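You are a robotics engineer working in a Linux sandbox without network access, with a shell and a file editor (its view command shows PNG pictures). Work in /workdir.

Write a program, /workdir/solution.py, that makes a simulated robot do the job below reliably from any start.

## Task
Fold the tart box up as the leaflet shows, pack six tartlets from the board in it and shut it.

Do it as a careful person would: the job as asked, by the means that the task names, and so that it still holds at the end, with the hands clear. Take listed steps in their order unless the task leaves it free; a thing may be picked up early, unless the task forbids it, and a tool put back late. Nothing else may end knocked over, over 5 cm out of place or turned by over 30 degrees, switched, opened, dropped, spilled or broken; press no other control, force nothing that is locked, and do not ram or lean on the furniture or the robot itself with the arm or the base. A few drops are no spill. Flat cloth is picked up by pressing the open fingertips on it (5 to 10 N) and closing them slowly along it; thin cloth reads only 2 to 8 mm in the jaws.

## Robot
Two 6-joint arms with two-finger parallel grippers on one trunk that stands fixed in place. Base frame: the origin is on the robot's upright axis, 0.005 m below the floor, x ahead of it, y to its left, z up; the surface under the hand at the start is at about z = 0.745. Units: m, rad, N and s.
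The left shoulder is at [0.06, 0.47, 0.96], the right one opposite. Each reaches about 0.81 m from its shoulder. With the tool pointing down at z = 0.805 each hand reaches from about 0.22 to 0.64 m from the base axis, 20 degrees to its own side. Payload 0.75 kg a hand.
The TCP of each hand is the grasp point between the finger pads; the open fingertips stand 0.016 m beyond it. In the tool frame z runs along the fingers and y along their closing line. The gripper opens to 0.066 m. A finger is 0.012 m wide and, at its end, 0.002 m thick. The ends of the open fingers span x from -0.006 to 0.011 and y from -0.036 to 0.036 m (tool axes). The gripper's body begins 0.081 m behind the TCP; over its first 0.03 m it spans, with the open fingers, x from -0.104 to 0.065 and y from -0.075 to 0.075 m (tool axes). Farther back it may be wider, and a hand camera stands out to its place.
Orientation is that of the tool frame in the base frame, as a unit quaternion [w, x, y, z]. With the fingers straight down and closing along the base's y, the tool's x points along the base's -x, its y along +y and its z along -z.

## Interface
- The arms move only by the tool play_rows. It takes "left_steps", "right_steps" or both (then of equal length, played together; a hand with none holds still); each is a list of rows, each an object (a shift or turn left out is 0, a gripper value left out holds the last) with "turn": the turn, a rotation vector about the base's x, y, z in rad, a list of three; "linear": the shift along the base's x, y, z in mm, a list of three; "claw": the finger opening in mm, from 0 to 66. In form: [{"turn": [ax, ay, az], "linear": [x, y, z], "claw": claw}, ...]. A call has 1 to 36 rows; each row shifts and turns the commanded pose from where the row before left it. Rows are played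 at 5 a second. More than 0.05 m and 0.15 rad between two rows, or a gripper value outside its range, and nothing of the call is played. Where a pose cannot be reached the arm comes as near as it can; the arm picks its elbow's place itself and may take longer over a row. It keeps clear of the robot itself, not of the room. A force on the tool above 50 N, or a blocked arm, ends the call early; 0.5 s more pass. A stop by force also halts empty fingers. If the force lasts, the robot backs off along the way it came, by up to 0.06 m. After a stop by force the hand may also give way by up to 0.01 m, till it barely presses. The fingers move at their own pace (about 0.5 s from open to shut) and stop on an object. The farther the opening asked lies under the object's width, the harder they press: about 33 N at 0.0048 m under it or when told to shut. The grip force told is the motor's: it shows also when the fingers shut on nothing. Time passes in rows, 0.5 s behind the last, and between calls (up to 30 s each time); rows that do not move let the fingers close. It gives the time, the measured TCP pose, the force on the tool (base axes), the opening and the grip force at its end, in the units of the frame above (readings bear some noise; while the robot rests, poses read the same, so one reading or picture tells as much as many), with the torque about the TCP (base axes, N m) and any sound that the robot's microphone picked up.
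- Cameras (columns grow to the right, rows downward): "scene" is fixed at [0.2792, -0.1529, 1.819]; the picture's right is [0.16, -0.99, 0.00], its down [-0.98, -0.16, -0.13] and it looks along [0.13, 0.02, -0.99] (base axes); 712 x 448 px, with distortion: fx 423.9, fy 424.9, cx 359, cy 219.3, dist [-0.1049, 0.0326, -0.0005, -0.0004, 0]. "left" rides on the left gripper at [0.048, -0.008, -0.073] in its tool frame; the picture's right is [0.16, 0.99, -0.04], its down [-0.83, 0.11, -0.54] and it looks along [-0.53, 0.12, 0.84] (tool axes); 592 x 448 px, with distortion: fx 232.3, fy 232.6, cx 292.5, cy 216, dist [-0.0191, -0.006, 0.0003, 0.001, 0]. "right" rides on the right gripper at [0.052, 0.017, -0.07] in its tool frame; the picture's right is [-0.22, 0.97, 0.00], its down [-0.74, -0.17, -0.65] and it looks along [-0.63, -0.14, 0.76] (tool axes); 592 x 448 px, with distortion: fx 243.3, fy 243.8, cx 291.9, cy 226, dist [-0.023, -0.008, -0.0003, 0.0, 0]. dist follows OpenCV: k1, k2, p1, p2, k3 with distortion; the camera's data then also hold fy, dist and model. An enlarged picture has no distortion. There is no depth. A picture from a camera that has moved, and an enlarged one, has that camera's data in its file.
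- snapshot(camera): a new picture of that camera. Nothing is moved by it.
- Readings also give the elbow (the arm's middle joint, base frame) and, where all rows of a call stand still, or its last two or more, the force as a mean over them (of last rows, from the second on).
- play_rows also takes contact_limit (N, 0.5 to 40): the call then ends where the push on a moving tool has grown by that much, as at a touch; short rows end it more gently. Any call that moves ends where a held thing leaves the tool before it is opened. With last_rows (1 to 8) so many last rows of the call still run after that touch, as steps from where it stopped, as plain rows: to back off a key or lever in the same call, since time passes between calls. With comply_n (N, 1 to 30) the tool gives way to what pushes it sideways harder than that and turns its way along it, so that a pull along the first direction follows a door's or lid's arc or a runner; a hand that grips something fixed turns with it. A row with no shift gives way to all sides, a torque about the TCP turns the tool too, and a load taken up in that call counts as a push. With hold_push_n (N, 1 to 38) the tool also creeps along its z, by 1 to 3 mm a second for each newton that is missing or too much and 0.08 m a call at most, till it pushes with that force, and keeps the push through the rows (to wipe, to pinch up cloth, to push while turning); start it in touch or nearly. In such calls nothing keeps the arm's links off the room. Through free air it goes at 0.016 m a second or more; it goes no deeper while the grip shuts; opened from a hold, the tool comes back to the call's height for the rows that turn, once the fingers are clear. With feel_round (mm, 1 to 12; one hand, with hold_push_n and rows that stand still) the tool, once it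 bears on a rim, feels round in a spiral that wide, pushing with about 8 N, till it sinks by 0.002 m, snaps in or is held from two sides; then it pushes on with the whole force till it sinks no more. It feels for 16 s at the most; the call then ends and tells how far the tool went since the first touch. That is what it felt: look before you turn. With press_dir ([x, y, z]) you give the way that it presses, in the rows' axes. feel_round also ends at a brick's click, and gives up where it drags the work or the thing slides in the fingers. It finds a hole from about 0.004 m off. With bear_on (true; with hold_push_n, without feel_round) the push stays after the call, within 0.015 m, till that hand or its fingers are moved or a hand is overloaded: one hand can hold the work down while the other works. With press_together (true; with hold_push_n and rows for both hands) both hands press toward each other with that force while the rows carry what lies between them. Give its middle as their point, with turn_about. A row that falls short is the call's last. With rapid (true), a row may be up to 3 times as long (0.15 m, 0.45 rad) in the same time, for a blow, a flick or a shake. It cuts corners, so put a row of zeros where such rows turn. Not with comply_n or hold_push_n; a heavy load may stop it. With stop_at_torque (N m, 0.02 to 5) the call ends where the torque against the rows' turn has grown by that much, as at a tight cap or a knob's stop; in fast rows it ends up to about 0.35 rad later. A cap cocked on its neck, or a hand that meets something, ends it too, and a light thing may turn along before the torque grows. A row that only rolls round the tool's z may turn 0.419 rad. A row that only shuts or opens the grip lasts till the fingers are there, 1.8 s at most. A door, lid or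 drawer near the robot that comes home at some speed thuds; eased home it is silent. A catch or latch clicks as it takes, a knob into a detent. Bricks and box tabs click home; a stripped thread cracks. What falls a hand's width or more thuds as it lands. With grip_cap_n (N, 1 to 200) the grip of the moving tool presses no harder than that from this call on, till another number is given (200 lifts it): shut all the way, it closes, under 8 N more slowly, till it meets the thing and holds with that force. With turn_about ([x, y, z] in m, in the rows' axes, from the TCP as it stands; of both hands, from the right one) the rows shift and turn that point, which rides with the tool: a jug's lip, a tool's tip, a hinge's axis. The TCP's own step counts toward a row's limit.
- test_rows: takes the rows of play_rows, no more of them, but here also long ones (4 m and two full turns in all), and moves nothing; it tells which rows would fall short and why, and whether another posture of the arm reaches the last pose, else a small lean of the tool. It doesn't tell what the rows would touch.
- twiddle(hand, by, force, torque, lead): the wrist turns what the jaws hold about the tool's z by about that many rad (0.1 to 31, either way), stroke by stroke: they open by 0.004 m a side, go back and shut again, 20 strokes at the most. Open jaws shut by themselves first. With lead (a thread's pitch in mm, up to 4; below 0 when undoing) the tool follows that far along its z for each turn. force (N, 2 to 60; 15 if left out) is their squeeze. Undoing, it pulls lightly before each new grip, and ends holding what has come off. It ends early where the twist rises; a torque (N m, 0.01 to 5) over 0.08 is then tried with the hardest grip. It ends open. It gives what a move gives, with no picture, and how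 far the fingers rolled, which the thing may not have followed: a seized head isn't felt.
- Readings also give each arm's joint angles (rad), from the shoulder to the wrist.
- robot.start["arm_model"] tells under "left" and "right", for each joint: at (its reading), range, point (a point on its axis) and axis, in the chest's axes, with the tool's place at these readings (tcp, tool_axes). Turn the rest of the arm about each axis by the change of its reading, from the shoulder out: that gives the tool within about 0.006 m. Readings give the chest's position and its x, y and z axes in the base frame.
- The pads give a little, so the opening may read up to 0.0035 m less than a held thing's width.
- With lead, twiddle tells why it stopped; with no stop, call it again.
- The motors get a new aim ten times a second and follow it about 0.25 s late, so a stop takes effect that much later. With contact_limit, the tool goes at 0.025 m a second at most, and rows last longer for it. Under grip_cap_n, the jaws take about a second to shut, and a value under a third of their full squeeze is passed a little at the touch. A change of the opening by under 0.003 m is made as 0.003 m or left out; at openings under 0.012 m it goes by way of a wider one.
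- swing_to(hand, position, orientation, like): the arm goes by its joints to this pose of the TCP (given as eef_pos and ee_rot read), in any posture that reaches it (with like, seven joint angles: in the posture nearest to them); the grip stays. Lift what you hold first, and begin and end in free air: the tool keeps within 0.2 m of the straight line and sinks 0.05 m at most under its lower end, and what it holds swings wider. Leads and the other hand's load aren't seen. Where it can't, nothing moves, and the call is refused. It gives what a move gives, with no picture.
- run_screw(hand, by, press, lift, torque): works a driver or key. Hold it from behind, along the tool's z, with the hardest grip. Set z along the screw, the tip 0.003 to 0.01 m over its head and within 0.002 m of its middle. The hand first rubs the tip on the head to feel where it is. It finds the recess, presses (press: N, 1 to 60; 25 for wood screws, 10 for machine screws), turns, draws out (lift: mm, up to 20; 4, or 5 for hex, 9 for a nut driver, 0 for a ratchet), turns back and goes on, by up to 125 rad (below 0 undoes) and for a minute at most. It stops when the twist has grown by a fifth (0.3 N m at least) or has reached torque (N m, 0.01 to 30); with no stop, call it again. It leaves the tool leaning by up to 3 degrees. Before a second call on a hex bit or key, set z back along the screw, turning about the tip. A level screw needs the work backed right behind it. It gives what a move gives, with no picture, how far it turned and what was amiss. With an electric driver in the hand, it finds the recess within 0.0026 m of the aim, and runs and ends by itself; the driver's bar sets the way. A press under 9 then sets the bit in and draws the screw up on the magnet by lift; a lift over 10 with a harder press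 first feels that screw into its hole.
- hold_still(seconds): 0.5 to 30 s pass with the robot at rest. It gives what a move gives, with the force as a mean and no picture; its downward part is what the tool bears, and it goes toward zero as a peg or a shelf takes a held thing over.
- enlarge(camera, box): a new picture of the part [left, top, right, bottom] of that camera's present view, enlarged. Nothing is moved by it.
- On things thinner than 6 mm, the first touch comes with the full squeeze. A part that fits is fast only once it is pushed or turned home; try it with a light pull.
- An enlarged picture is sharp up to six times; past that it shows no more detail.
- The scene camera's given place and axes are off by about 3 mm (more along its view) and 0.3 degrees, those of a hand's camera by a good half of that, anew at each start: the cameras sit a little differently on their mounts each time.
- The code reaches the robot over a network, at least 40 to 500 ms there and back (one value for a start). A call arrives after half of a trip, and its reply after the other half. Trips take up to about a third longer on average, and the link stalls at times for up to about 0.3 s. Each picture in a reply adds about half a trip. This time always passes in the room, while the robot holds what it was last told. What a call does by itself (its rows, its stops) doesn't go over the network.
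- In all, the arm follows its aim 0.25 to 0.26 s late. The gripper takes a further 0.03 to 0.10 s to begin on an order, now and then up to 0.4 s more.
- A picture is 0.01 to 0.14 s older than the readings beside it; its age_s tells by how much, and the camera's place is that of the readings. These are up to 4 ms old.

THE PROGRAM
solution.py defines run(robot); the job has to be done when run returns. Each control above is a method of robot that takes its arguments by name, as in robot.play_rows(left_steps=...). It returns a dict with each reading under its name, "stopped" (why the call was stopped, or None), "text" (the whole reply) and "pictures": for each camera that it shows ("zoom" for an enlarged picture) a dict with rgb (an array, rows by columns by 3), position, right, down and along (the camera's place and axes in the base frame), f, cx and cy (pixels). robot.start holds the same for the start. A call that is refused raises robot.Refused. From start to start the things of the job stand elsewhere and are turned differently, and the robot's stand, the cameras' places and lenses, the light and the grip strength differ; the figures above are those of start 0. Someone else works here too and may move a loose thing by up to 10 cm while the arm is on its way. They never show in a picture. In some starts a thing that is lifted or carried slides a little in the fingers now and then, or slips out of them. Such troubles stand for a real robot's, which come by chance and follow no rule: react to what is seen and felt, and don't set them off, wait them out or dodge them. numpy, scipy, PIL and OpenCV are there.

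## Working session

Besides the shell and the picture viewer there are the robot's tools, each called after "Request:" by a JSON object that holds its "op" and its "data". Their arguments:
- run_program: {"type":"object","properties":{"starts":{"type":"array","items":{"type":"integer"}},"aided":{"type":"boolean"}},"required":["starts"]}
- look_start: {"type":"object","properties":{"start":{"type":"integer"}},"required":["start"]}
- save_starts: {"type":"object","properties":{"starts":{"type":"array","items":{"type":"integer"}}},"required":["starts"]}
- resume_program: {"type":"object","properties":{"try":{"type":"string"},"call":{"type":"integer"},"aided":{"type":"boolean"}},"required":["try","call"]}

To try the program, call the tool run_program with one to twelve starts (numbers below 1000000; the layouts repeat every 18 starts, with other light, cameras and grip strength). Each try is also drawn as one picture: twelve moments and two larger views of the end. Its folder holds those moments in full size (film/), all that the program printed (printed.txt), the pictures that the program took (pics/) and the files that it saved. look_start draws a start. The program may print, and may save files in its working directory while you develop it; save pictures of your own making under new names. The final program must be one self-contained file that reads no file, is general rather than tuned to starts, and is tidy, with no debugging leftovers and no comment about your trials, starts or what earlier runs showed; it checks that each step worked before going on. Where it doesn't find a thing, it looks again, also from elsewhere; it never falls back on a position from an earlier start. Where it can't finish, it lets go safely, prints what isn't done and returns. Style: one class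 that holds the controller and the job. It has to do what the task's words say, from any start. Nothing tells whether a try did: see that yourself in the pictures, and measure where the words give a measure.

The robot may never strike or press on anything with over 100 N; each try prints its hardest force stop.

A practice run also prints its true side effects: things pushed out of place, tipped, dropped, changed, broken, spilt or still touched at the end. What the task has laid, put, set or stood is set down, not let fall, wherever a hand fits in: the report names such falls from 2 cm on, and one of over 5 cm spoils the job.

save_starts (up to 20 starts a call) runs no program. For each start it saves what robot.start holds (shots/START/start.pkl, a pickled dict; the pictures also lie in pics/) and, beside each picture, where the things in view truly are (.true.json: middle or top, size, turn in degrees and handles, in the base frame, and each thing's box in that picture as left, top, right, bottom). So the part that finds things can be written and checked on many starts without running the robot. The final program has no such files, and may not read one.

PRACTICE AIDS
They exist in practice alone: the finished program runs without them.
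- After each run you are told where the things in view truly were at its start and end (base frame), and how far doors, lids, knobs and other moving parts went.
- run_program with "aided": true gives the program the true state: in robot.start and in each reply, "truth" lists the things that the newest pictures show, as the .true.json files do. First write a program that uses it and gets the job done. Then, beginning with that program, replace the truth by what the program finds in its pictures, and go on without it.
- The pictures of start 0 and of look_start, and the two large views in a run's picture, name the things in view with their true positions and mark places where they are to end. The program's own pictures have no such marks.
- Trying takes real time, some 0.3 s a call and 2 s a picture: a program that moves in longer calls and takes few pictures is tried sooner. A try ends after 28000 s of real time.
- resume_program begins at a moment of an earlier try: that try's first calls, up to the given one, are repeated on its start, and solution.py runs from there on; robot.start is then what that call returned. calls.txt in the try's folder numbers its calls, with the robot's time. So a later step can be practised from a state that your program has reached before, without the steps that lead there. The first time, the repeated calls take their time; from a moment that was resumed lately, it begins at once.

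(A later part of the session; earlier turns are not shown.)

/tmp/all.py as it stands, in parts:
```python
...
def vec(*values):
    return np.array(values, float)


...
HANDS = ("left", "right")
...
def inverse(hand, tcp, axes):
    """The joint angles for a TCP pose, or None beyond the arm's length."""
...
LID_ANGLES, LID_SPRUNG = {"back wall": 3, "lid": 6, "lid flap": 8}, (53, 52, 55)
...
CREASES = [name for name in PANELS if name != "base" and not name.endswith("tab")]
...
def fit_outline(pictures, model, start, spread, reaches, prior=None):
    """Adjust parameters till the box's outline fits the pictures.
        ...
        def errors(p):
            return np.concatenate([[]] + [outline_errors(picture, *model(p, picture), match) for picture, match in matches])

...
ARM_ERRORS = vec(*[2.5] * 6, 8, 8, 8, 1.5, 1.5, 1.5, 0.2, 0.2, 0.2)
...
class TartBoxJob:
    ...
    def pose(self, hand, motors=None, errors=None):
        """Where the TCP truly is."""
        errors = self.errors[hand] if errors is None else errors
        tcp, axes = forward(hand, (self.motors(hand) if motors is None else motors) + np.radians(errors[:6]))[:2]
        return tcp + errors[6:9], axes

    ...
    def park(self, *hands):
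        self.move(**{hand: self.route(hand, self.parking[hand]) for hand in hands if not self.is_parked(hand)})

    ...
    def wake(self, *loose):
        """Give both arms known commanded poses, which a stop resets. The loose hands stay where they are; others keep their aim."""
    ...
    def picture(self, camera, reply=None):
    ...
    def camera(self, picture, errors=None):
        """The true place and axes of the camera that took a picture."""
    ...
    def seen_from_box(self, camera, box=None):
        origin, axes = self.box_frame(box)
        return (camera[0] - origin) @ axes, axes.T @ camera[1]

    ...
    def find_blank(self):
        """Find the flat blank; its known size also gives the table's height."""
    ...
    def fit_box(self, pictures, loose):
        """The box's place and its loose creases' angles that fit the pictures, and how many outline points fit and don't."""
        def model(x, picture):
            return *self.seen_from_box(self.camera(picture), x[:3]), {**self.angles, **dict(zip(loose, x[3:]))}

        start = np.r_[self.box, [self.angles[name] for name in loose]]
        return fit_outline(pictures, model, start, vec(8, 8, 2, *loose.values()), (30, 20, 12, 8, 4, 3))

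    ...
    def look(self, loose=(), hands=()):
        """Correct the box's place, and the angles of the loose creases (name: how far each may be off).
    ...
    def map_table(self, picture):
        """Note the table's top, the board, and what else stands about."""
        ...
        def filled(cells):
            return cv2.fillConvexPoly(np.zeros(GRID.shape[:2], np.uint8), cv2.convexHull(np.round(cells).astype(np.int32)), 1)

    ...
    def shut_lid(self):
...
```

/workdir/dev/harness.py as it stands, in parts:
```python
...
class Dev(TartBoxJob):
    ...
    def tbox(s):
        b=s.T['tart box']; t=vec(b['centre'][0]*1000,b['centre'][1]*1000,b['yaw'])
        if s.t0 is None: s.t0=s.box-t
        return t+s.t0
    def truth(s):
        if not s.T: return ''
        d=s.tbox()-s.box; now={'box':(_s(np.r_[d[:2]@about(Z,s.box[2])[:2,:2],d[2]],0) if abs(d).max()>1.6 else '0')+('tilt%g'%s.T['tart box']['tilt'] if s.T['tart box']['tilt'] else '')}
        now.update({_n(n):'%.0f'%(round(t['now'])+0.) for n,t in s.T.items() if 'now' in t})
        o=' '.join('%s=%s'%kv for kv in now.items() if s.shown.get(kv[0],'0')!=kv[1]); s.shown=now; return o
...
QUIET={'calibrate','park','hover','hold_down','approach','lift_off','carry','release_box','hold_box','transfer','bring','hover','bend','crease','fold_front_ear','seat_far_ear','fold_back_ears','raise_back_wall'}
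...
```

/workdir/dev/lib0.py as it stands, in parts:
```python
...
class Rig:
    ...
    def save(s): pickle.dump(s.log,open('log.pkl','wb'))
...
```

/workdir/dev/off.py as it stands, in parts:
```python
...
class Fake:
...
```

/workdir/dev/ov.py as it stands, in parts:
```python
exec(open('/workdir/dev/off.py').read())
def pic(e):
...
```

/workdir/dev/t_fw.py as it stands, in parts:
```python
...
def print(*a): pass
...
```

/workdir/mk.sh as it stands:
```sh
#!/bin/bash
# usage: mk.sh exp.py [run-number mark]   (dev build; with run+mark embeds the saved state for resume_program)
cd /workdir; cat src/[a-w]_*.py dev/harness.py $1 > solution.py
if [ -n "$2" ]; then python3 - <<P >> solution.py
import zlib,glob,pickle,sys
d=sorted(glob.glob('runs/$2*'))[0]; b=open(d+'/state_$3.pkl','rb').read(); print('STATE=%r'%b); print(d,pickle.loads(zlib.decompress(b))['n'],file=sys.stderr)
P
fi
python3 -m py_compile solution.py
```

```bash
cd /workdir && for s in 301 309; do ls runs/140_start$s/pics/*.png | tail -42 | xargs -n1 basename | tr '\n' ' '; echo; grep -n hold_still runs/140_start$s/calls.txt | cut -c1-150; done; sed -n '600,606p' runs/140_start301/calls.txt | cut -c1-300
```

```text
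588_right.png 590_right.png 596_zoom.png 597_scene.png 598_zoom.png 603_left.png 605_left.png 613_left.png 615_left.png 622_zoom.png 623_scene.png 624_zoom.png 626_right.png 630_right.png 637_right.png 642_right.png 649_zoom.png 650_scene.png 651_zoom.png 652_zoom.png 655_zoom.png 662_zoom.png 664_zoom.png 665_right.png 675_zoom.png 688_zoom.png 693_zoom.png 694_zoom.png 697_zoom.png 703_zoom.png 705_zoom.png 707_zoom.png 709_zoom.png 710_right.png 730_zoom.png 731_zoom.png 735_zoom.png 741_zoom.png 743_zoom.png 745_zoom.png 747_zoom.png 748_right.png 
634:634 1574.8 s hold_still
671_zoom.png 672_scene.png 673_zoom.png 676_right.png 678_right.png 691_right.png 693_right.png 695_right.png 699_zoom.png 700_scene.png 701_zoom.png 705_right.png 707_zoom.png 708_scene.png 709_zoom.png 712_right.png 714_right.png 719_right.png 721_right.png 727_zoom.png 728_scene.png 729_zoom.png 730_zoom.png 733_zoom.png 739_zoom.png 743_zoom.png 744_right.png 764_zoom.png 781_zoom.png 786_zoom.png 787_zoom.png 790_zoom.png 796_zoom.png 798_zoom.png 801_zoom.png 802_right.png 814_zoom.png 815_zoom.png 819_zoom.png 825_zoom.png 827_zoom.png 828_right.png 
725:725 1476.4 s hold_still
600 1482.1 s enlarge
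601 1489.4 s play_rows
602 1491.6 s play_rows
603 1492.1 s enlarge
604 1497.0 s play_rows
605 1498.2 s play_rows
606 1506.3 s play_rows
```

```bash
cd /workdir && cat > dev/ps.py <<'E'
# ps.py run cols width name...
import sys,glob
from PIL import Image, ImageDraw
run,cols,w=sys.argv[1],int(sys.argv[2]),int(sys.argv[3])
fs=[f for n in sys.argv[4:] for f in sorted(glob.glob('/workdir/runs/%s/pics/%s*.png'%(run,n)))]
ims=[Image.open(f).convert('RGB') for f in fs]; h=int(w*0.8)
S=Image.new('RGB',(w*cols,h*(-(-len(ims)//cols))))
for k,(i,f) in enumerate(zip(ims,fs)):
    i.thumbnail((w,h)); ImageDraw.Draw(i).text((3,3),f.split('/')[-1],fill='red'); S.paste(i,(k%cols*w,k//cols*h))
S.save('/tmp/m.png')
E
python3 dev/ps.py 140_start301 4 440 655 662 664 665 675 688 693 697 703 707 709 710; cp /tmp/m.png /tmp/m1.png; python3 dev/ps.py 140_start309 4 440 733 739 743 744 764 781 786 790 796 801 802 814
```

```text
(no output)
```

View /tmp/m1.png

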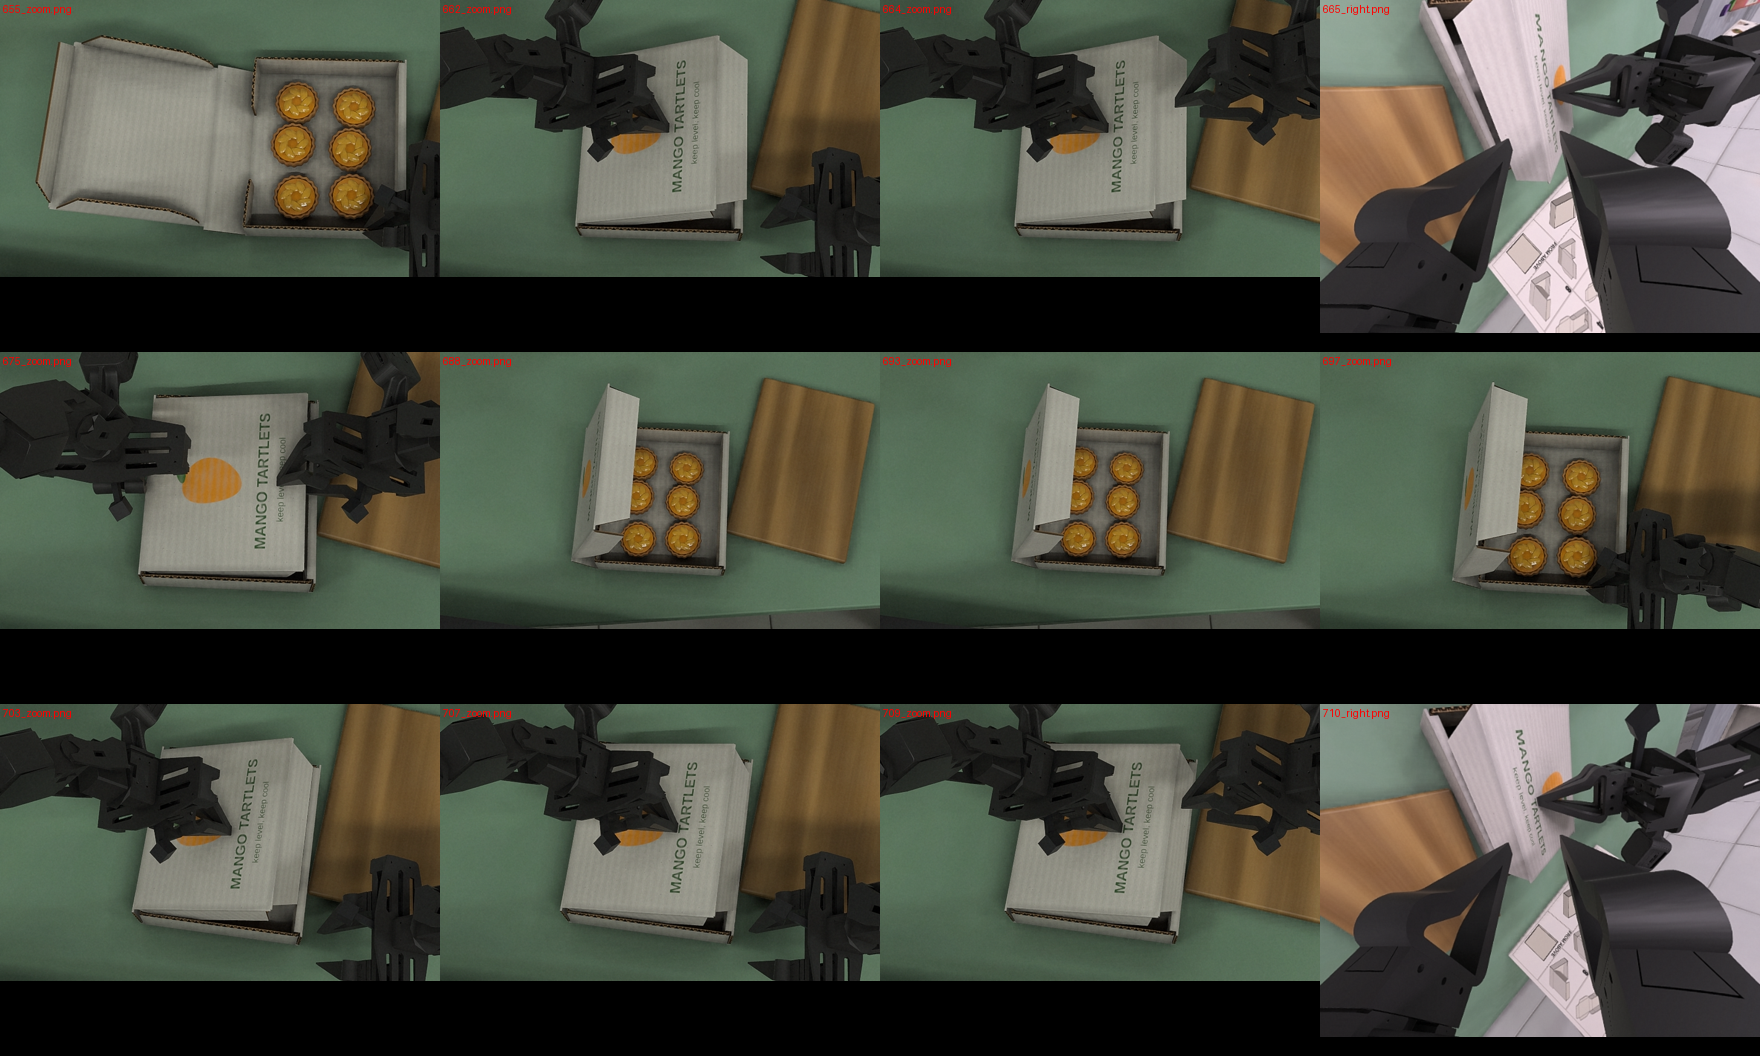

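View /tmp/m.png

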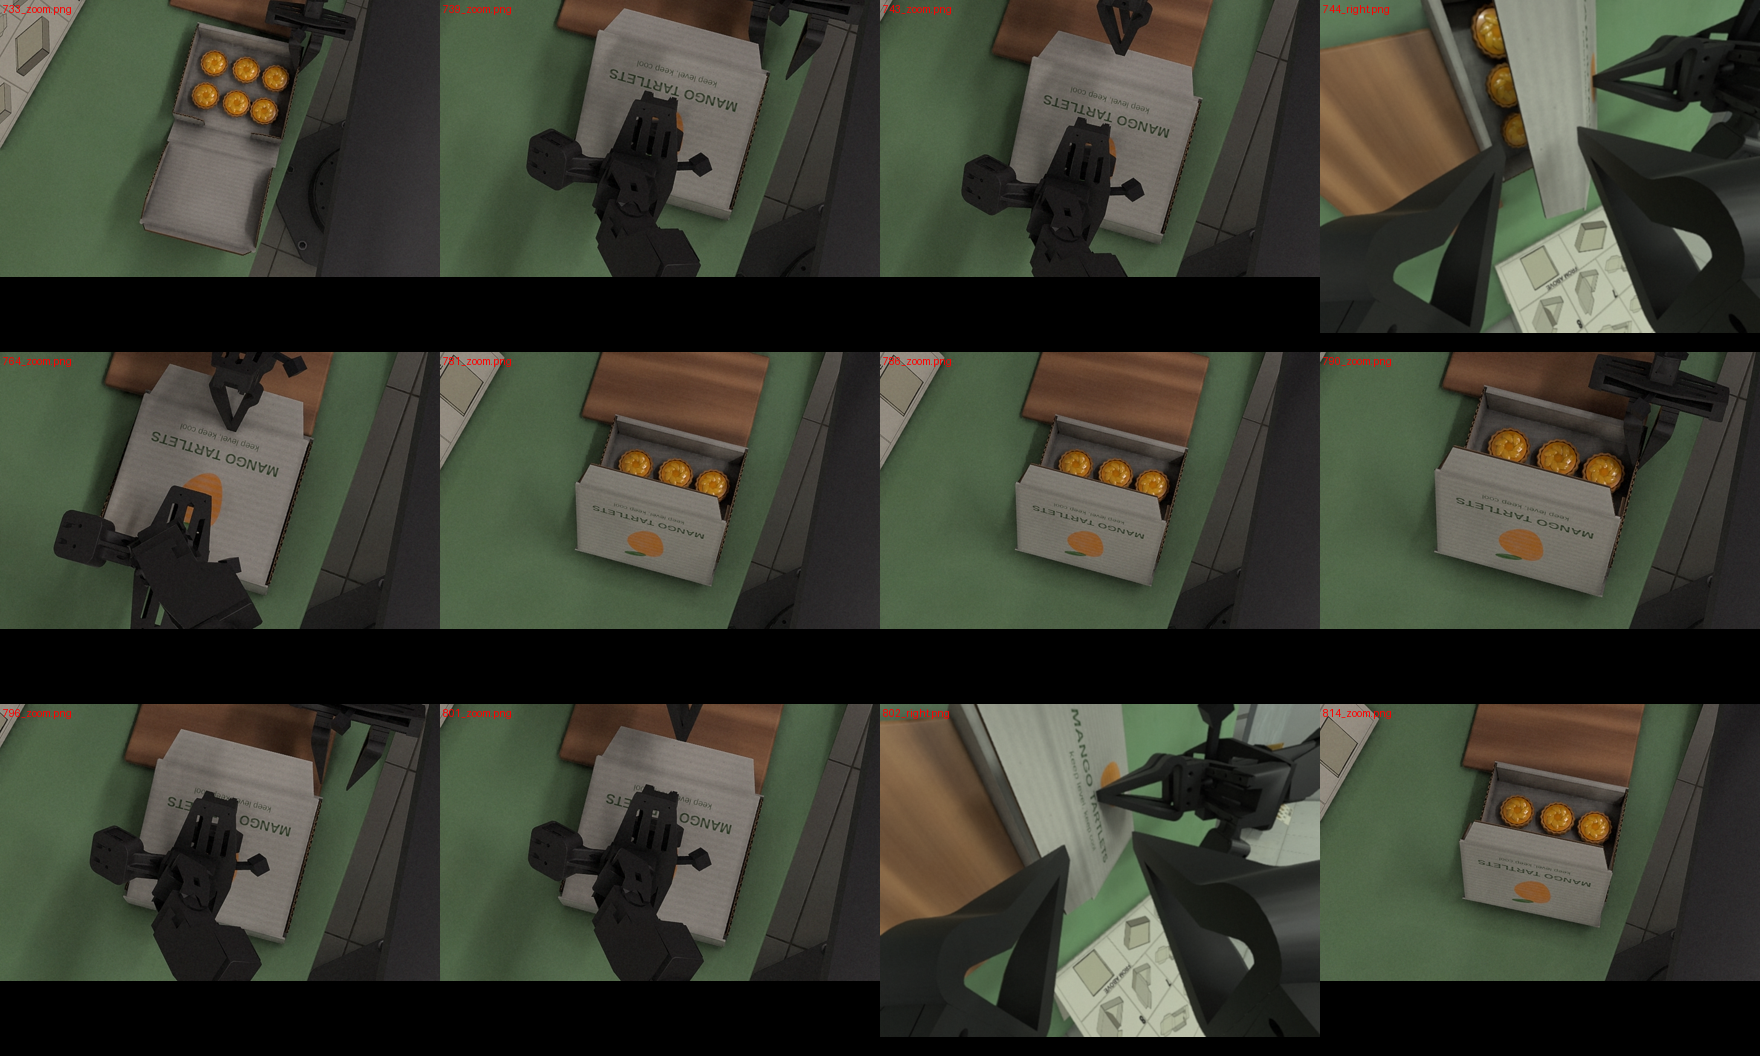

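```bash
cd /workdir && cat dev/off.py dev/pst.py; cat runs/140_start301/pics/011_left.json; ls runs/140_start301/pics/*.png | head -30 | xargs -n1 basename | tr '\n' ' '; sed -n '590,636p' runs/140_start301/calls.txt | tr '\n' ';'; echo; sed -n '672,690p' runs/140_start309/calls.txt | tr '\n' ';'
```

```text
import pickle,glob,time,json,sys
for _f in sorted(glob.glob('/workdir/src/[a-w]_*.py')): globals().setdefault('_src',[]).append(open(_f).read())
open('/tmp/all.py','w').write(''.join(_src)); exec(compile(''.join(_src),'/tmp/all.py','exec'))
np.set_printoptions(suppress=True,linewidth=200,precision=2)
class Fake:
    def __init__(s,i):
        s.start=pickle.load(open(f'/workdir/shots/{i}/start.pkl','rb')); T=json.load(open(f'/workdir/shots/{i}/pics/000_scene.true.json')); s.T=T if isinstance(T,list) else T['things']
        b=[t for t in s.T if t['name']=='tart box'][0]; s.box=vec(b['centre'][0]*1000,b['centre'][1]*1000,b['yaw']); s.table=b['foot_top_z'][0]*1000
# python3 dev/pst.py run n basemark -> state_p<n>.pkl from the picture log
import sys,pickle,zlib
run,n,m=sys.argv[1:4]; d=f'/workdir/runs/{run}/'
st=pickle.loads(zlib.decompress(open(d+f'state_{m}.pkl','rb').read()))
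e=[e for e in pickle.load(open(d+'log.pkl','rb')) if e['n']==int(n)][0]
st.update(e['state']); st['stage']='p'; open(d+f'state_p{n}.pkl','wb').write(zlib.compress(pickle.dumps(st)))
{"position": [0.3381, 0.4176, 0.9327], "right": [-0.7887, 0.5982, 0.1418], "down": [0.5906, 0.6733, 0.4449], "along": [0.1707, 0.4346, -0.8843], "f": 191.7, "cx": 290.8, "cy": 223.7, "fy": 192.5, "dist": [-0.0793, 0.0222, 0.0009, 0.001, 0], "model": "radial", "age_s": 0.03}000_left.png 000_right.png 000_scene.png 005_scene.png 006_scene.png 007_zoom.png 008_scene.png 011_left.png 013_left.png 016_left.png 018_left.png 021_left.png 023_left.png 027_left.png 029_left.png 033_right.png 036_right.png 039_right.png 042_right.png 046_right.png 049_right.png 052_zoom.png 053_scene.png 054_zoom.png 057_zoom.png 058_left.png 078_zoom.png 079_left.png 094_zoom.png 096_left.png 590 1464.7 s snapshot;591 1466.7 s play_rows;592 1467.8 s play_rows;593 1469.4 s play_rows;594 1471.5 s play_rows;595 1474.5 s play_rows;596 1479.6 s play_rows;597 1480.0 s enlarge;598 1480.7 s snapshot;599 1481.4 s enlarge;600 1482.1 s enlarge;601 1489.4 s play_rows;602 1491.6 s play_rows;603 1492.1 s enlarge;604 1497.0 s play_rows;605 1498.2 s play_rows;606 1506.3 s play_rows;607 1508.7 s play_rows;608 1511.8 s play_rows;609 1514.2 s play_rows;610 1514.6 s enlarge;611 1520.3 s play_rows;612 1520.7 s enlarge;613 1521.4 s snapshot;614 1524.4 s play_rows;615 1525.6 s play_rows;616 1526.7 s play_rows;617 1529.5 s play_rows;618 1534.8 s play_rows;619 1537.4 s play_rows;620 1538.7 s play_rows;621 1542.3 s play_rows;622 1543.8 s play_rows;623 1544.3 s enlarge;624 1549.9 s play_rows;625 1552.1 s play_rows;626 1553.3 s swing_to;627 1554.5 s swing_to;628 1556.8 s play_rows;629 1558.4 s play_rows;630 1559.9 s play_rows;631 1561.5 s play_rows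;632 1563.5 s play_rows;633 1568.8 s play_rows;634 1574.8 s hold_still;635 1575.2 s enlarge;636 1578.4 s play_rows;
672 1375.7 s play_rows;673 1375.7 s enlarge;674 1375.9 s snapshot;675 1376.1 s enlarge;676 1376.2 s enlarge;677 1383.0 s play_rows;678 1384.8 s play_rows;679 1384.8 s enlarge;680 1389.8 s play_rows;681 1397.6 s play_rows;682 1399.6 s play_rows;683 1402.4 s play_rows;684 1404.3 s play_rows;685 1404.4 s enlarge;686 1409.8 s play_rows;687 1410.5 s play_rows;688 1411.3 s play_rows;689 1411.4 s enlarge;690 1411.5 s snapshot;
```

Request:
{"op": "save_starts", "data": {"starts": [301,309,303,308]}}

```text
shots/301: start.pkl, pics/000_scene.true.json, pics/000_right.true.json, pics/000_left.true.json
shots/309: start.pkl, pics/000_scene.true.json, pics/000_right.true.json, pics/000_left.true.json
shots/303: start.pkl, pics/000_scene.true.json, pics/000_right.true.json, pics/000_left.true.json
shots/308: start.pkl, pics/000_scene.true.json, pics/000_right.true.json, pics/000_left.true.json
```

```bash
cd /workdir && cat > dev/rst.py <<'E'
# python3 dev/rst.py run start lastscenepic call stage x y yaw : state for resume from the pictures of a final run
exec(open('/workdir/dev/off.py').read())
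import zlib
run,start,last,call,stage=sys.argv[1:6]; d=f'/workdir/runs/{run}_start{start}/'; r=Fake(start); j=TartBoxJob(r)
fs=sorted(glob.glob(d+'pics/*.png'))[3:]; mounts={h:j.picture(h,r.start)['mount'] for h in HANDS}
def load(f):
    p=json.load(open(f[:-4]+'.json')); p['rgb']=cv2.imread(f)[...,::-1].copy(); cam=f[:-4].split('_')[-1]
    p=j.picture('scene',{'pictures':{'scene':p}})
    if cam in HANDS:
        eye,ax=p['mount']; tool=ax@mounts[cam][1].T; p.update(camera=cam,mount=mounts[cam],motors=inverse(cam,eye-tool@mounts[cam][0],tool))
    return p
it=iter([load(f) for f in fs[:3]]); P=j.picture; j.picture=lambda *a:next(it); j.close_up=lambda *a:next(it); j.find_blank(); j.picture=P
for h,n in (('left',8),('right',6)):
    ps=[load(f) for f in [f for f in fs if f.endswith(h+'.png')][:n]]
    j.errors[h],g,b=fit_outline(ps,lambda e,p:(*j.seen_from_box(j.camera(p,e)),{}),np.zeros(15),ARM_ERRORS,(40,30,20,12,6,3,3),np.zeros(15)); print(j.errors[h],g,b)
j.box=vec(*map(float,sys.argv[6:9])); j.angles.update(dict.fromkeys(CREASES,90.0)); j.angles.update({'back wall':28,'lid':0,'lid flap':62})
k=fs.index(d+'pics/%s_scene.png'%last); z=load(fs[k-1]); x,g,b=j.fit_box([z],{'back wall':4}); print(x,g,b); j.box=x[:3]; j.angles['back wall']=x[3]; j.map_table(load(fs[k])); j.filled[:]=True
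st={k:v for k,v in j.__dict__.items() if k in('errors','table','box','angles','heights','support','board','filled','parking')}; st['heights']=st['heights'].round()
open(d+f'state_{stage}.pkl','wb').write(zlib.compress(pickle.dumps({**st,'n':int(call),'stage':stage,'rebuilt':True})))
E
python3 dev/rst.py 140 301 650 599 packed 393 60 0; python3 dev/rst.py 140 309 728 675 packed 380 -60 0
cat > dev/x8.py <<'E'
AIDED=False
QUIET|={'let_go'}
def exp(g):
    if getattr(g,'rebuilt',0): g.wanted={h:g.pose(h) for h in HANDS}; g.wake(*HANDS); g.park(*HANDS); g.rebuilt=0
    g.t0=np.zeros(3); g.look(); g.t0=None; g.tbox()
    g.shut_lid(); print('shut',g.truth())
E
./mk.sh dev/x8.py 140_start301 packed
```

```text
blank [405.47 179.23   1.94] 725.3 335 12
[ 0.57  0.24 -0.02 -2.67  1.96 -2.03  4.77 -1.47 -6.32  0.63 -2.23 -4.18 -0.03 -0.19  0.02] 1193 17
[ -1.14  -0.56   0.14   2.61  -0.56   1.71 -10.63  -5.51 -11.76   0.52   0.96  -2.22   0.16  -0.07  -0.  ] 1021 73
[373.41  87.73   5.66  24.75] 208 124
blank [473.02  85.58 -29.55] 745.5 346 0
[ 0.6  -0.19  0.02 -1.17 -0.8  -1.89 -8.27  7.61 -3.3  -0.78 -0.26  1.86 -0.01 -0.12 -0.01] 1360 41
[ 0.97 -0.03  0.01 -3.38  0.41  0.61 -3.75 10.09 -3.53 -1.33 -0.39  2.32 -0.16  0.02  0.01] 953 26
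[372.94 -38.49  -0.04  24.03] 256 64
runs/140_start301 599
```

Request:
{"op": "resume_program", "data": {"try": "140_start301", "call": 599, "aided": true}}

```text
start 301: the program ran to its end; ended at 1577 s after 37 calls; force stops 0; side effects: none; picture: runs/142_start301/film.png
truly, at the start (base frame, m): tart box middle [0.41, 0.185, 0.734], turned 2.0 degrees; tartlet middle [0.46, -0.077, 0.755], turned -155.0 degrees; tart box inside top [0.41, 0.186, 0.736], turned 2.0 degrees; tartlet middle [0.536, -0.173, 0.755], turned 121.0 degrees; tartlet middle [0.547, -0.06, 0.755], turned 45.0 degrees; tartlet middle [0.446, -0.147, 0.755], turned -62.0 degrees; tartlet middle [0.377, -0.162, 0.755], turned -76.0 degrees; tartlet middle [0.396, -0.04, 0.755], turned -115.0 degrees; tart box left front ear middle [0.294, 0.068, 0.734], turned to -0.0 degrees (shut 90.0, open 0.0); tart box left side middle [0.29, 0.18, 0.734], turned to 0.0 degrees (shut 90.0, open 0.0); tart box front wall middle [0.414, 0.075, 0.734], turned to -0.0 degrees (shut 90.0, open 0.0); tart box wall top middle [0.415, 0.048, 0.734], turned to -0.0 degrees (shut 90.0, open 0.0); tart box inner wall middle [0.416, 0.021, 0.734], turned to 0.0 degrees (shut 90.0, open 0.0); board middle [0.462, -0.109, 0.739], turned -98.0 degrees; tart box left back ear middle [0.286, 0.29, 0.734], turned to 0.0 degrees (shut 90.0, open 0.0); tart box back wall middle [0.406, 0.295, 0.734], turned to -0.0 degrees (shut 90.0, open 0.0)
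truly, at the end (base frame, m): tart box middle [0.377, 0.078, 0.734], turned 3.0 degrees; tartlet middle [0.38, 0.116, 0.746], turned -42.0 degrees; tart box inside top [0.377, 0.08, 0.736], turned 3.0 degrees; tartlet middle [0.38, 0.051, 0.746], turned -111.0 degrees; tartlet middle [0.43, 0.117, 0.746], turned 12.0 degrees; tartlet middle [0.429, 0.051, 0.746], turned -18.0 degrees; tartlet middle [0.32, 0.105, 0.746], turned 28.0 degrees; tartlet middle [0.326, 0.045, 0.746], turned 42.0 degrees
truly, parts that move: tart box left front ear turns from 90 (shut) to 0 (open) degrees: -0 at the start, -1.1 to 152.3 on the way, 89.6 at the end; tart box left side turns from 90 (shut) to 0 (open) degrees: 0 at the start, 0 to 116.4 on the way, 88.9 at the end; tart box front wall turns from 90 (shut) to 0 (open) degrees: -0 at the start, -1.2 to 90.5 on the way, 89.4 at the end; tart box wall top turns from 90 (shut) to 0 (open) degrees: -0 at the start, -0.1 to 97.7 on the way, 84.5 at the end; tart box inner wall turns from 90 (shut) to 0 (open) degrees: 0 at the start, 0 to 109.3 on the way, 94.6 at the end; tart box left back ear turns from 90 (shut) to 0 (open) degrees: 0 at the start, -1.1 to 100.5 on the way, 92 at the end; tart box back wall turns from 90 (shut) to 0 (open) degrees: -0 at the start, -1.7 to 90.5 on the way, 86.5 at the end; tart box lid flap turns from 90 (shut) to 0 (open) degrees: 0 at the start, 0 to 143.2 on the way, 91 at the end
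```

```bash
cd /workdir; cat runs/141*/out.txt | cut -c1-220
```

```text
cat: 'runs/141*/out.txt': No such file or directory
```

```bash
cd /workdir && cat runs/142*/out.txt | cut -c1-220
```

```text
604 look (0 -0 0)  212/124 box=(6 5 0) lf=61 llw=95 l=-1 bw=26
605 look (-0 0 0) bw~28 l~-4 lf~63 199/139 box=0
608 look (-2 -0 -0)  167/133 lfe=90 ls=89 wt=84 iw=95 fw=89 lbe=92 rfe=90
611 lower_lid: L(1.7 16.3 133.4)(1.7 17.7 132.0) F(-4 5 2) g0.0/23 lf=63 l=39 bw=91 rlw=95
613 lower_lid: L(1.5 -10.1 104.2)(1.5 -8.7 102.8) F(-3 4 3) g0.0/23 box=(-0 -2 0) l=60 bw=90
614 look (0 -1 0) bw~90 l~60 lf~61 240/11 box=0
618 look (1 -0 -0) bw~90 l~62 lf~64 358/101 
619 tuck_lid_flap: R(1.3 -68.4 130.0)(1.3 -42.2 155.9) F(-6 -5 1) g34.8/0 
620 tuck_lid_flap: R(1.4 -66.8 133.8)(1.4 -40.7 159.7) F(-2 -2 -3) g34.8/0 
621 tuck_lid_flap: R(-0.8 -81.3 100.0)(-0.5 -55.3 126.0) F(0 2 3) g34.8/0 lf=74 l=62
622 tuck_lid_flap: L(1.0 94.3 27.4) F(-4 4 2) g0.0/22 rbe=90
623 tucked: L(-0.2 88.5 28.7) F(-3 6 6) g0.0/23 R(-1.5 -61.8 96.7)(-1.7 -40.8 118.0) F(-3 -6 3) g27.9/0 box=(-1 -4 0) lf=121 l=61
624 tucked: L(-0.1 88.5 28.8) F(-2 7 5) g0.0/22 R(-1.5 -61.8 96.7)(-1.7 -40.8 118.0) F(-3 -6 3) g27.9/0 
tuck 6 [  1.3 -11.   -1.5]
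625 tucked: R(-2.0 -73.9 55.0)(-2.0 -52.6 76.4) F(0 -3 4) g28.2/1 box=(-3 -5 0) lf=116 l=78
626 tuck_lid_flap: L(-0.3 88.6 28.4) F(-3 3 2) g0.0/23 R(-2.2 -74.9 54.4)(-2.2 -53.4 76.1) F(3 4 -1) g28.6/3 
627 look (-2 -5 0) bw~90 l~80 lf~98 180/46 box=0
628 tuck_lid_flap: L(2.1 -17.7 70.6) F(-4 5 2) g0.0/23 l=79
629 tuck_lid_flap: R(0.3 -126.1 101.2)(0.2 -104.8 122.2) F(6 4 -4) g27.9/0 box=(1 -8 -3) lf=96 l=78
630 press_lid: L(1.8 -21.0 61.5) F(-4 7 3) g0.0/23 lf=95 l=83
631 press_lid: L(1.5 -22.1 56.5) F(-3 6 4) g0.0/23 lf=93 l=86
632 press_lid: L(1.5 -22.6 49.5) F(-3 7 4) g0.0/22 lf=90 l=90 rlw=94
633 press_lid: L(0.9 -22.3 67.0) F(5 -5 -3) g0.0/22 lf=91 l=84 bw=86
TROUBLE the lid springs open ['run', 'exp', 'shut_lid']
== mark end 636 t=1576
```

```bash
cd /workdir && grep -h "^tuck" runs/13[689]*/out.txt | awk '{printf "%s:%s ", $2, ($3=="["?$5:$4)} END {print ""}'; for d in runs/13[89]*; do echo -n "${d##*t}: "; grep -h "mark packed" -A40 $d/out.txt | grep -o " \(lf\|l\|bw\)=[0-9]*" | tr -d '\n' | cut -c1-150; echo; done | grep -v '^$'
```

```text
6:-6.9 6:-9.6 6:-7.7 6:-4.4 6:-9.4 6:-8.2 6:-8.9 6:-5.7 6:11.6 8:11. 11:8.4 15:7.3 6:-17. 6:12.5 8:11.3 11:10.9 15:9.9 6:-18. 6:13.2 8:12.9 11:12.2 15:10.2 6:-16.7 6:-8.5 6:-4.8 6:-7.6 6:-9.7 6:-2.7 6:-6.6 6:-3.1 6:-9.1 6:-9.6 6:-3.7 6:-6.4 6:-4.3 6:-6.9 6:-3.9 6:-8.3 6:-6.8 6:-11.7 6:-5.8 6:-5.8 6:-7.9 6:-4.5 6:-9.3 
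202:  bw=26 lf=65 l=61 bw=91 bw=90 lf=76 l=68 bw=84 lf=78 l=67 lf=79 l=66 bw=83 lf=65 l=46 bw=76 l=38 bw=48 bw=49 l=63 bw=91 bw=90 lf=76 l=67 bw=83 lf=77 l
207: 
213:  bw=91 l=60 lf=66 bw=90 l=62 lf=117 l=61 l=77 lf=115 l=78 lf=110 l=84 lf=95 l=86 lf=93 l=89 lf=91 bw=89 l=90 lf=90
214:  bw=27 l=62 lf=63 bw=91 bw=90 lf=114 l=61 lf=115 l=78 lf=112 l=79 lf=110 l=88 lf=91 bw=88 l=91 lf=89 l=93 lf=87 bw=89 l=94 lf=85 bw=88
217:  lf=70 l=62 bw=91 bw=90 lf=114 l=61 lf=116 l=76 lf=99 l=79 lf=89 l=89 bw=87 lf=88 l=91 lf=86 l=94 bw=88 bw=87
220:  bw=26 lf=64 l=58 bw=90 lf=117 l=60 lf=120 lf=118 l=77 lf=96 l=79 lf=92 l=86 bw=87 lf=90 l=89 lf=88 l=92 lf=87
222:  bw=27 lf=52 l=62 bw=90 lf=113 l=64 lf=114 lf=117 l=77 lf=104 l=78 lf=93 l=85 lf=89 l=90 bw=88 lf=86 l=93
223:  lf=65 l=58 bw=91 bw=90 lf=114 l=62 lf=115 lf=113 l=76 lf=111 l=77 lf=62 l=83 bw=89 lf=55 l=84 bw=90 lf=41 l=86 bw=91 lf=38 bw=90 lf=35 bw=91 lf=28 l=
224:  l=63 lf=64 bw=90 l=62 lf=126 l=61 lf=117 l=77 lf=113 l=80 lf=98 l=85 lf=94 bw=91 l=87 lf=92 l=89 lf=91 l=91 lf=89 bw=89 l=94 lf=86 bw=87
225:  bw=90 l=61 lf=68 lf=118 l=60 lf=119 l=76 lf=117 l=77 lf=115 bw=88 l=85 lf=93 bw=89 l=87 lf=92 l=90 lf=90 bw=87 lf=89
226: 
227:  lf=67 l=60 bw=90 lf=106 l=61 lf=107 lf=111 l=76 lf=108 l=78 lf=94 l=84 bw=89 lf=93 l=86 lf=91 l=89 lf=90 l=90
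202:  bw=26 lf=64 l=61 bw=91 lf=115 lf=118 l=78 lf=102 l=80 lf=91 l=87 bw=88 lf=90 l=89 lf=88 l=92 lf=87
207:  l=62 bw=90 lf=62 l=61 lf=108 lf=109 l=78 lf=111 l=80 lf=96 l=87 bw=87 lf=91 l=90 lf=89 l=93 lf=86
226:  lf=67 l=60 bw=90 lf=115 l=61 lf=114 l=77 lf=109 l=80 lf=94 l=85 bw=89 lf=92 l=87 lf=89 l=91 lf=88 bw=87
227:  lf=60 l=60 bw=90 l=61 lf=109 lf=110 lf=116 l=76 lf=113 l=78 lf=94 l=84 bw=89 lf=93 l=87 lf=90 l=90
228:  lf=65 l=61 bw=90 lf=110 l=62 lf=116 lf=111 l=78 lf=105 l=80 lf=93 l=86 bw=89 lf=90 l=89 bw=90 lf=88 l=92 lf=87 l=93 bw=88
229:  bw=90 lf=66 l=56 l=57 lf=115 l=63 lf=117 lf=115 l=79 lf=95 bw=87 lf=90 l=88 lf=88 l=91 bw=88 lf=86 l=94 bw=87
230:  bw=90 lf=65 l=60 lf=121 lf=119 l=78 lf=116 l=79 bw=91 lf=95 l=84 lf=93 l=87 lf=91 l=90 bw=87 lf=90 l=88
231:  bw=90 lf=63 l=61 lf=108 lf=109 lf=105 l=77 lf=96 l=79 bw=88 lf=92 l=86 bw=89 l=87 bw=91 lf=90 l=90 bw=87 lf=87 l=93
232:  bw=90 l=61 lf=65 lf=111 l=77 lf=109 l=80 lf=100 l=85 lf=94 l=88 lf=91 l=91 lf=89 bw=87 lf=88
233:  bw=90 lf=66 l=62 lf=122 lf=115 l=60 lf=114 l=77 lf=99 l=80 bw=88 lf=91 l=87 lf=90 l=90 lf=88 l=92 bw=87 lf=87
234:  bw=90 lf=69 l=62 lf=108 l=61 lf=106 l=78 lf=99 l=80 bw=91 lf=94 l=86 lf=91 l=89 lf=90 l=90 bw=89 lf=89 l=92
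235:  lf=69 l=58 bw=90 lf=117 l=60 l=78 lf=96 l=80 lf=92 l=87 bw=89 lf=90 l=90 lf=88 l=92 lf=87 bw=88
```

```bash
cd /workdir && cat > /tmp/t.py <<'E'
import sys
sys.argv='x 140 309 728 675 packed 380 -60 0'.split()
exec(open('/workdir/dev/rst.py').read())
L=lambda n:load(glob.glob(d+'pics/%d_*.png'%n)[0])
print(j.fit_box([L(730)],dict.fromkeys(LID_ANGLES,12)))
j.angles.update({'back wall':90,'lid':62})
for ps in ([739],[743],[743,744]):
  for f in (45,62):
    j.angles['lid flap']=f; print(ps,j.fit_box([L(n) for n in ps],{**LID_ANGLES,'lid flap':15}))
print(j.fit_box([L(764)],{'back wall':8,'lid':15,'lid flap':25}))
E
python3 /tmp/t.py; ls runs/140_start309/pics/*.png | xargs -n1 basename | sed -n '95,135p' | tr '\n' ' '
```

```text
blank [473.02  85.58 -29.55] 745.5 346 0
[ 0.6  -0.19  0.02 -1.17 -0.8  -1.89 -8.27  7.61 -3.3  -0.78 -0.26  1.86 -0.01 -0.12 -0.01] 1360 41
[ 0.97 -0.03  0.01 -3.38  0.41  0.61 -3.75 10.09 -3.53 -1.33 -0.39  2.32 -0.16  0.02  0.01] 953 26
[372.94 -38.49  -0.04  24.03] 256 64
(array([372.67, -38.49,  -0.07,  -6.61,  33.1 ,  60.99]), np.int64(276), np.int64(62))
[739] (array([368.77, -68.04,  -1.74,  90.25,  57.91,  43.82]), np.int64(111), np.int64(88))
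[739] (array([368.96, -68.5 ,  -1.89,  90.67,  57.66,  52.49]), np.int64(124), np.int64(67))
[743] (array([367.61, -70.82,  -3.09,  87.19,  54.76,  45.21]), np.int64(134), np.int64(67))
[743] (array([368.59, -70.6 ,  -2.58,  89.62,  54.99,  43.87]), np.int64(130), np.int64(78))
[743, 744] (array([368.07, -71.37,  -2.96,  92.41,  48.19,  40.8 ]), np.int64(221), np.int64(114))
[743, 744] (array([368.03, -71.4 ,  -2.99,  92.31,  48.28,  48.35]), np.int64(217), np.int64(115))
(array([385.06, -38.82,  -4.16,  93.82,  75.78,  62.  ]), np.int64(28), np.int64(110))
501_left.png 517_zoom.png 518_left.png 527_zoom.png 530_zoom.png 540_zoom.png 547_zoom.png 548_zoom.png 549_scene.png 550_zoom.png 552_right.png 554_right.png 562_right.png 564_right.png 570_zoom.png 571_scene.png 572_zoom.png 574_right.png 578_right.png 586_right.png 588_right.png 594_zoom.png 595_scene.png 596_zoom.png 598_right.png 600_right.png 604_right.png 608_right.png 615_zoom.png 616_scene.png 617_zoom.png 620_right.png 623_right.png 629_right.png 632_right.png 638_zoom.png 639_scene.png 640_zoom.png 645_right.png 648_right.png 660_right.png 
```

```bash
cd /workdir && python3 dev/ps.py 140_start309 3 520 501 518 527 540 730 739
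```

```text
(no output)
```

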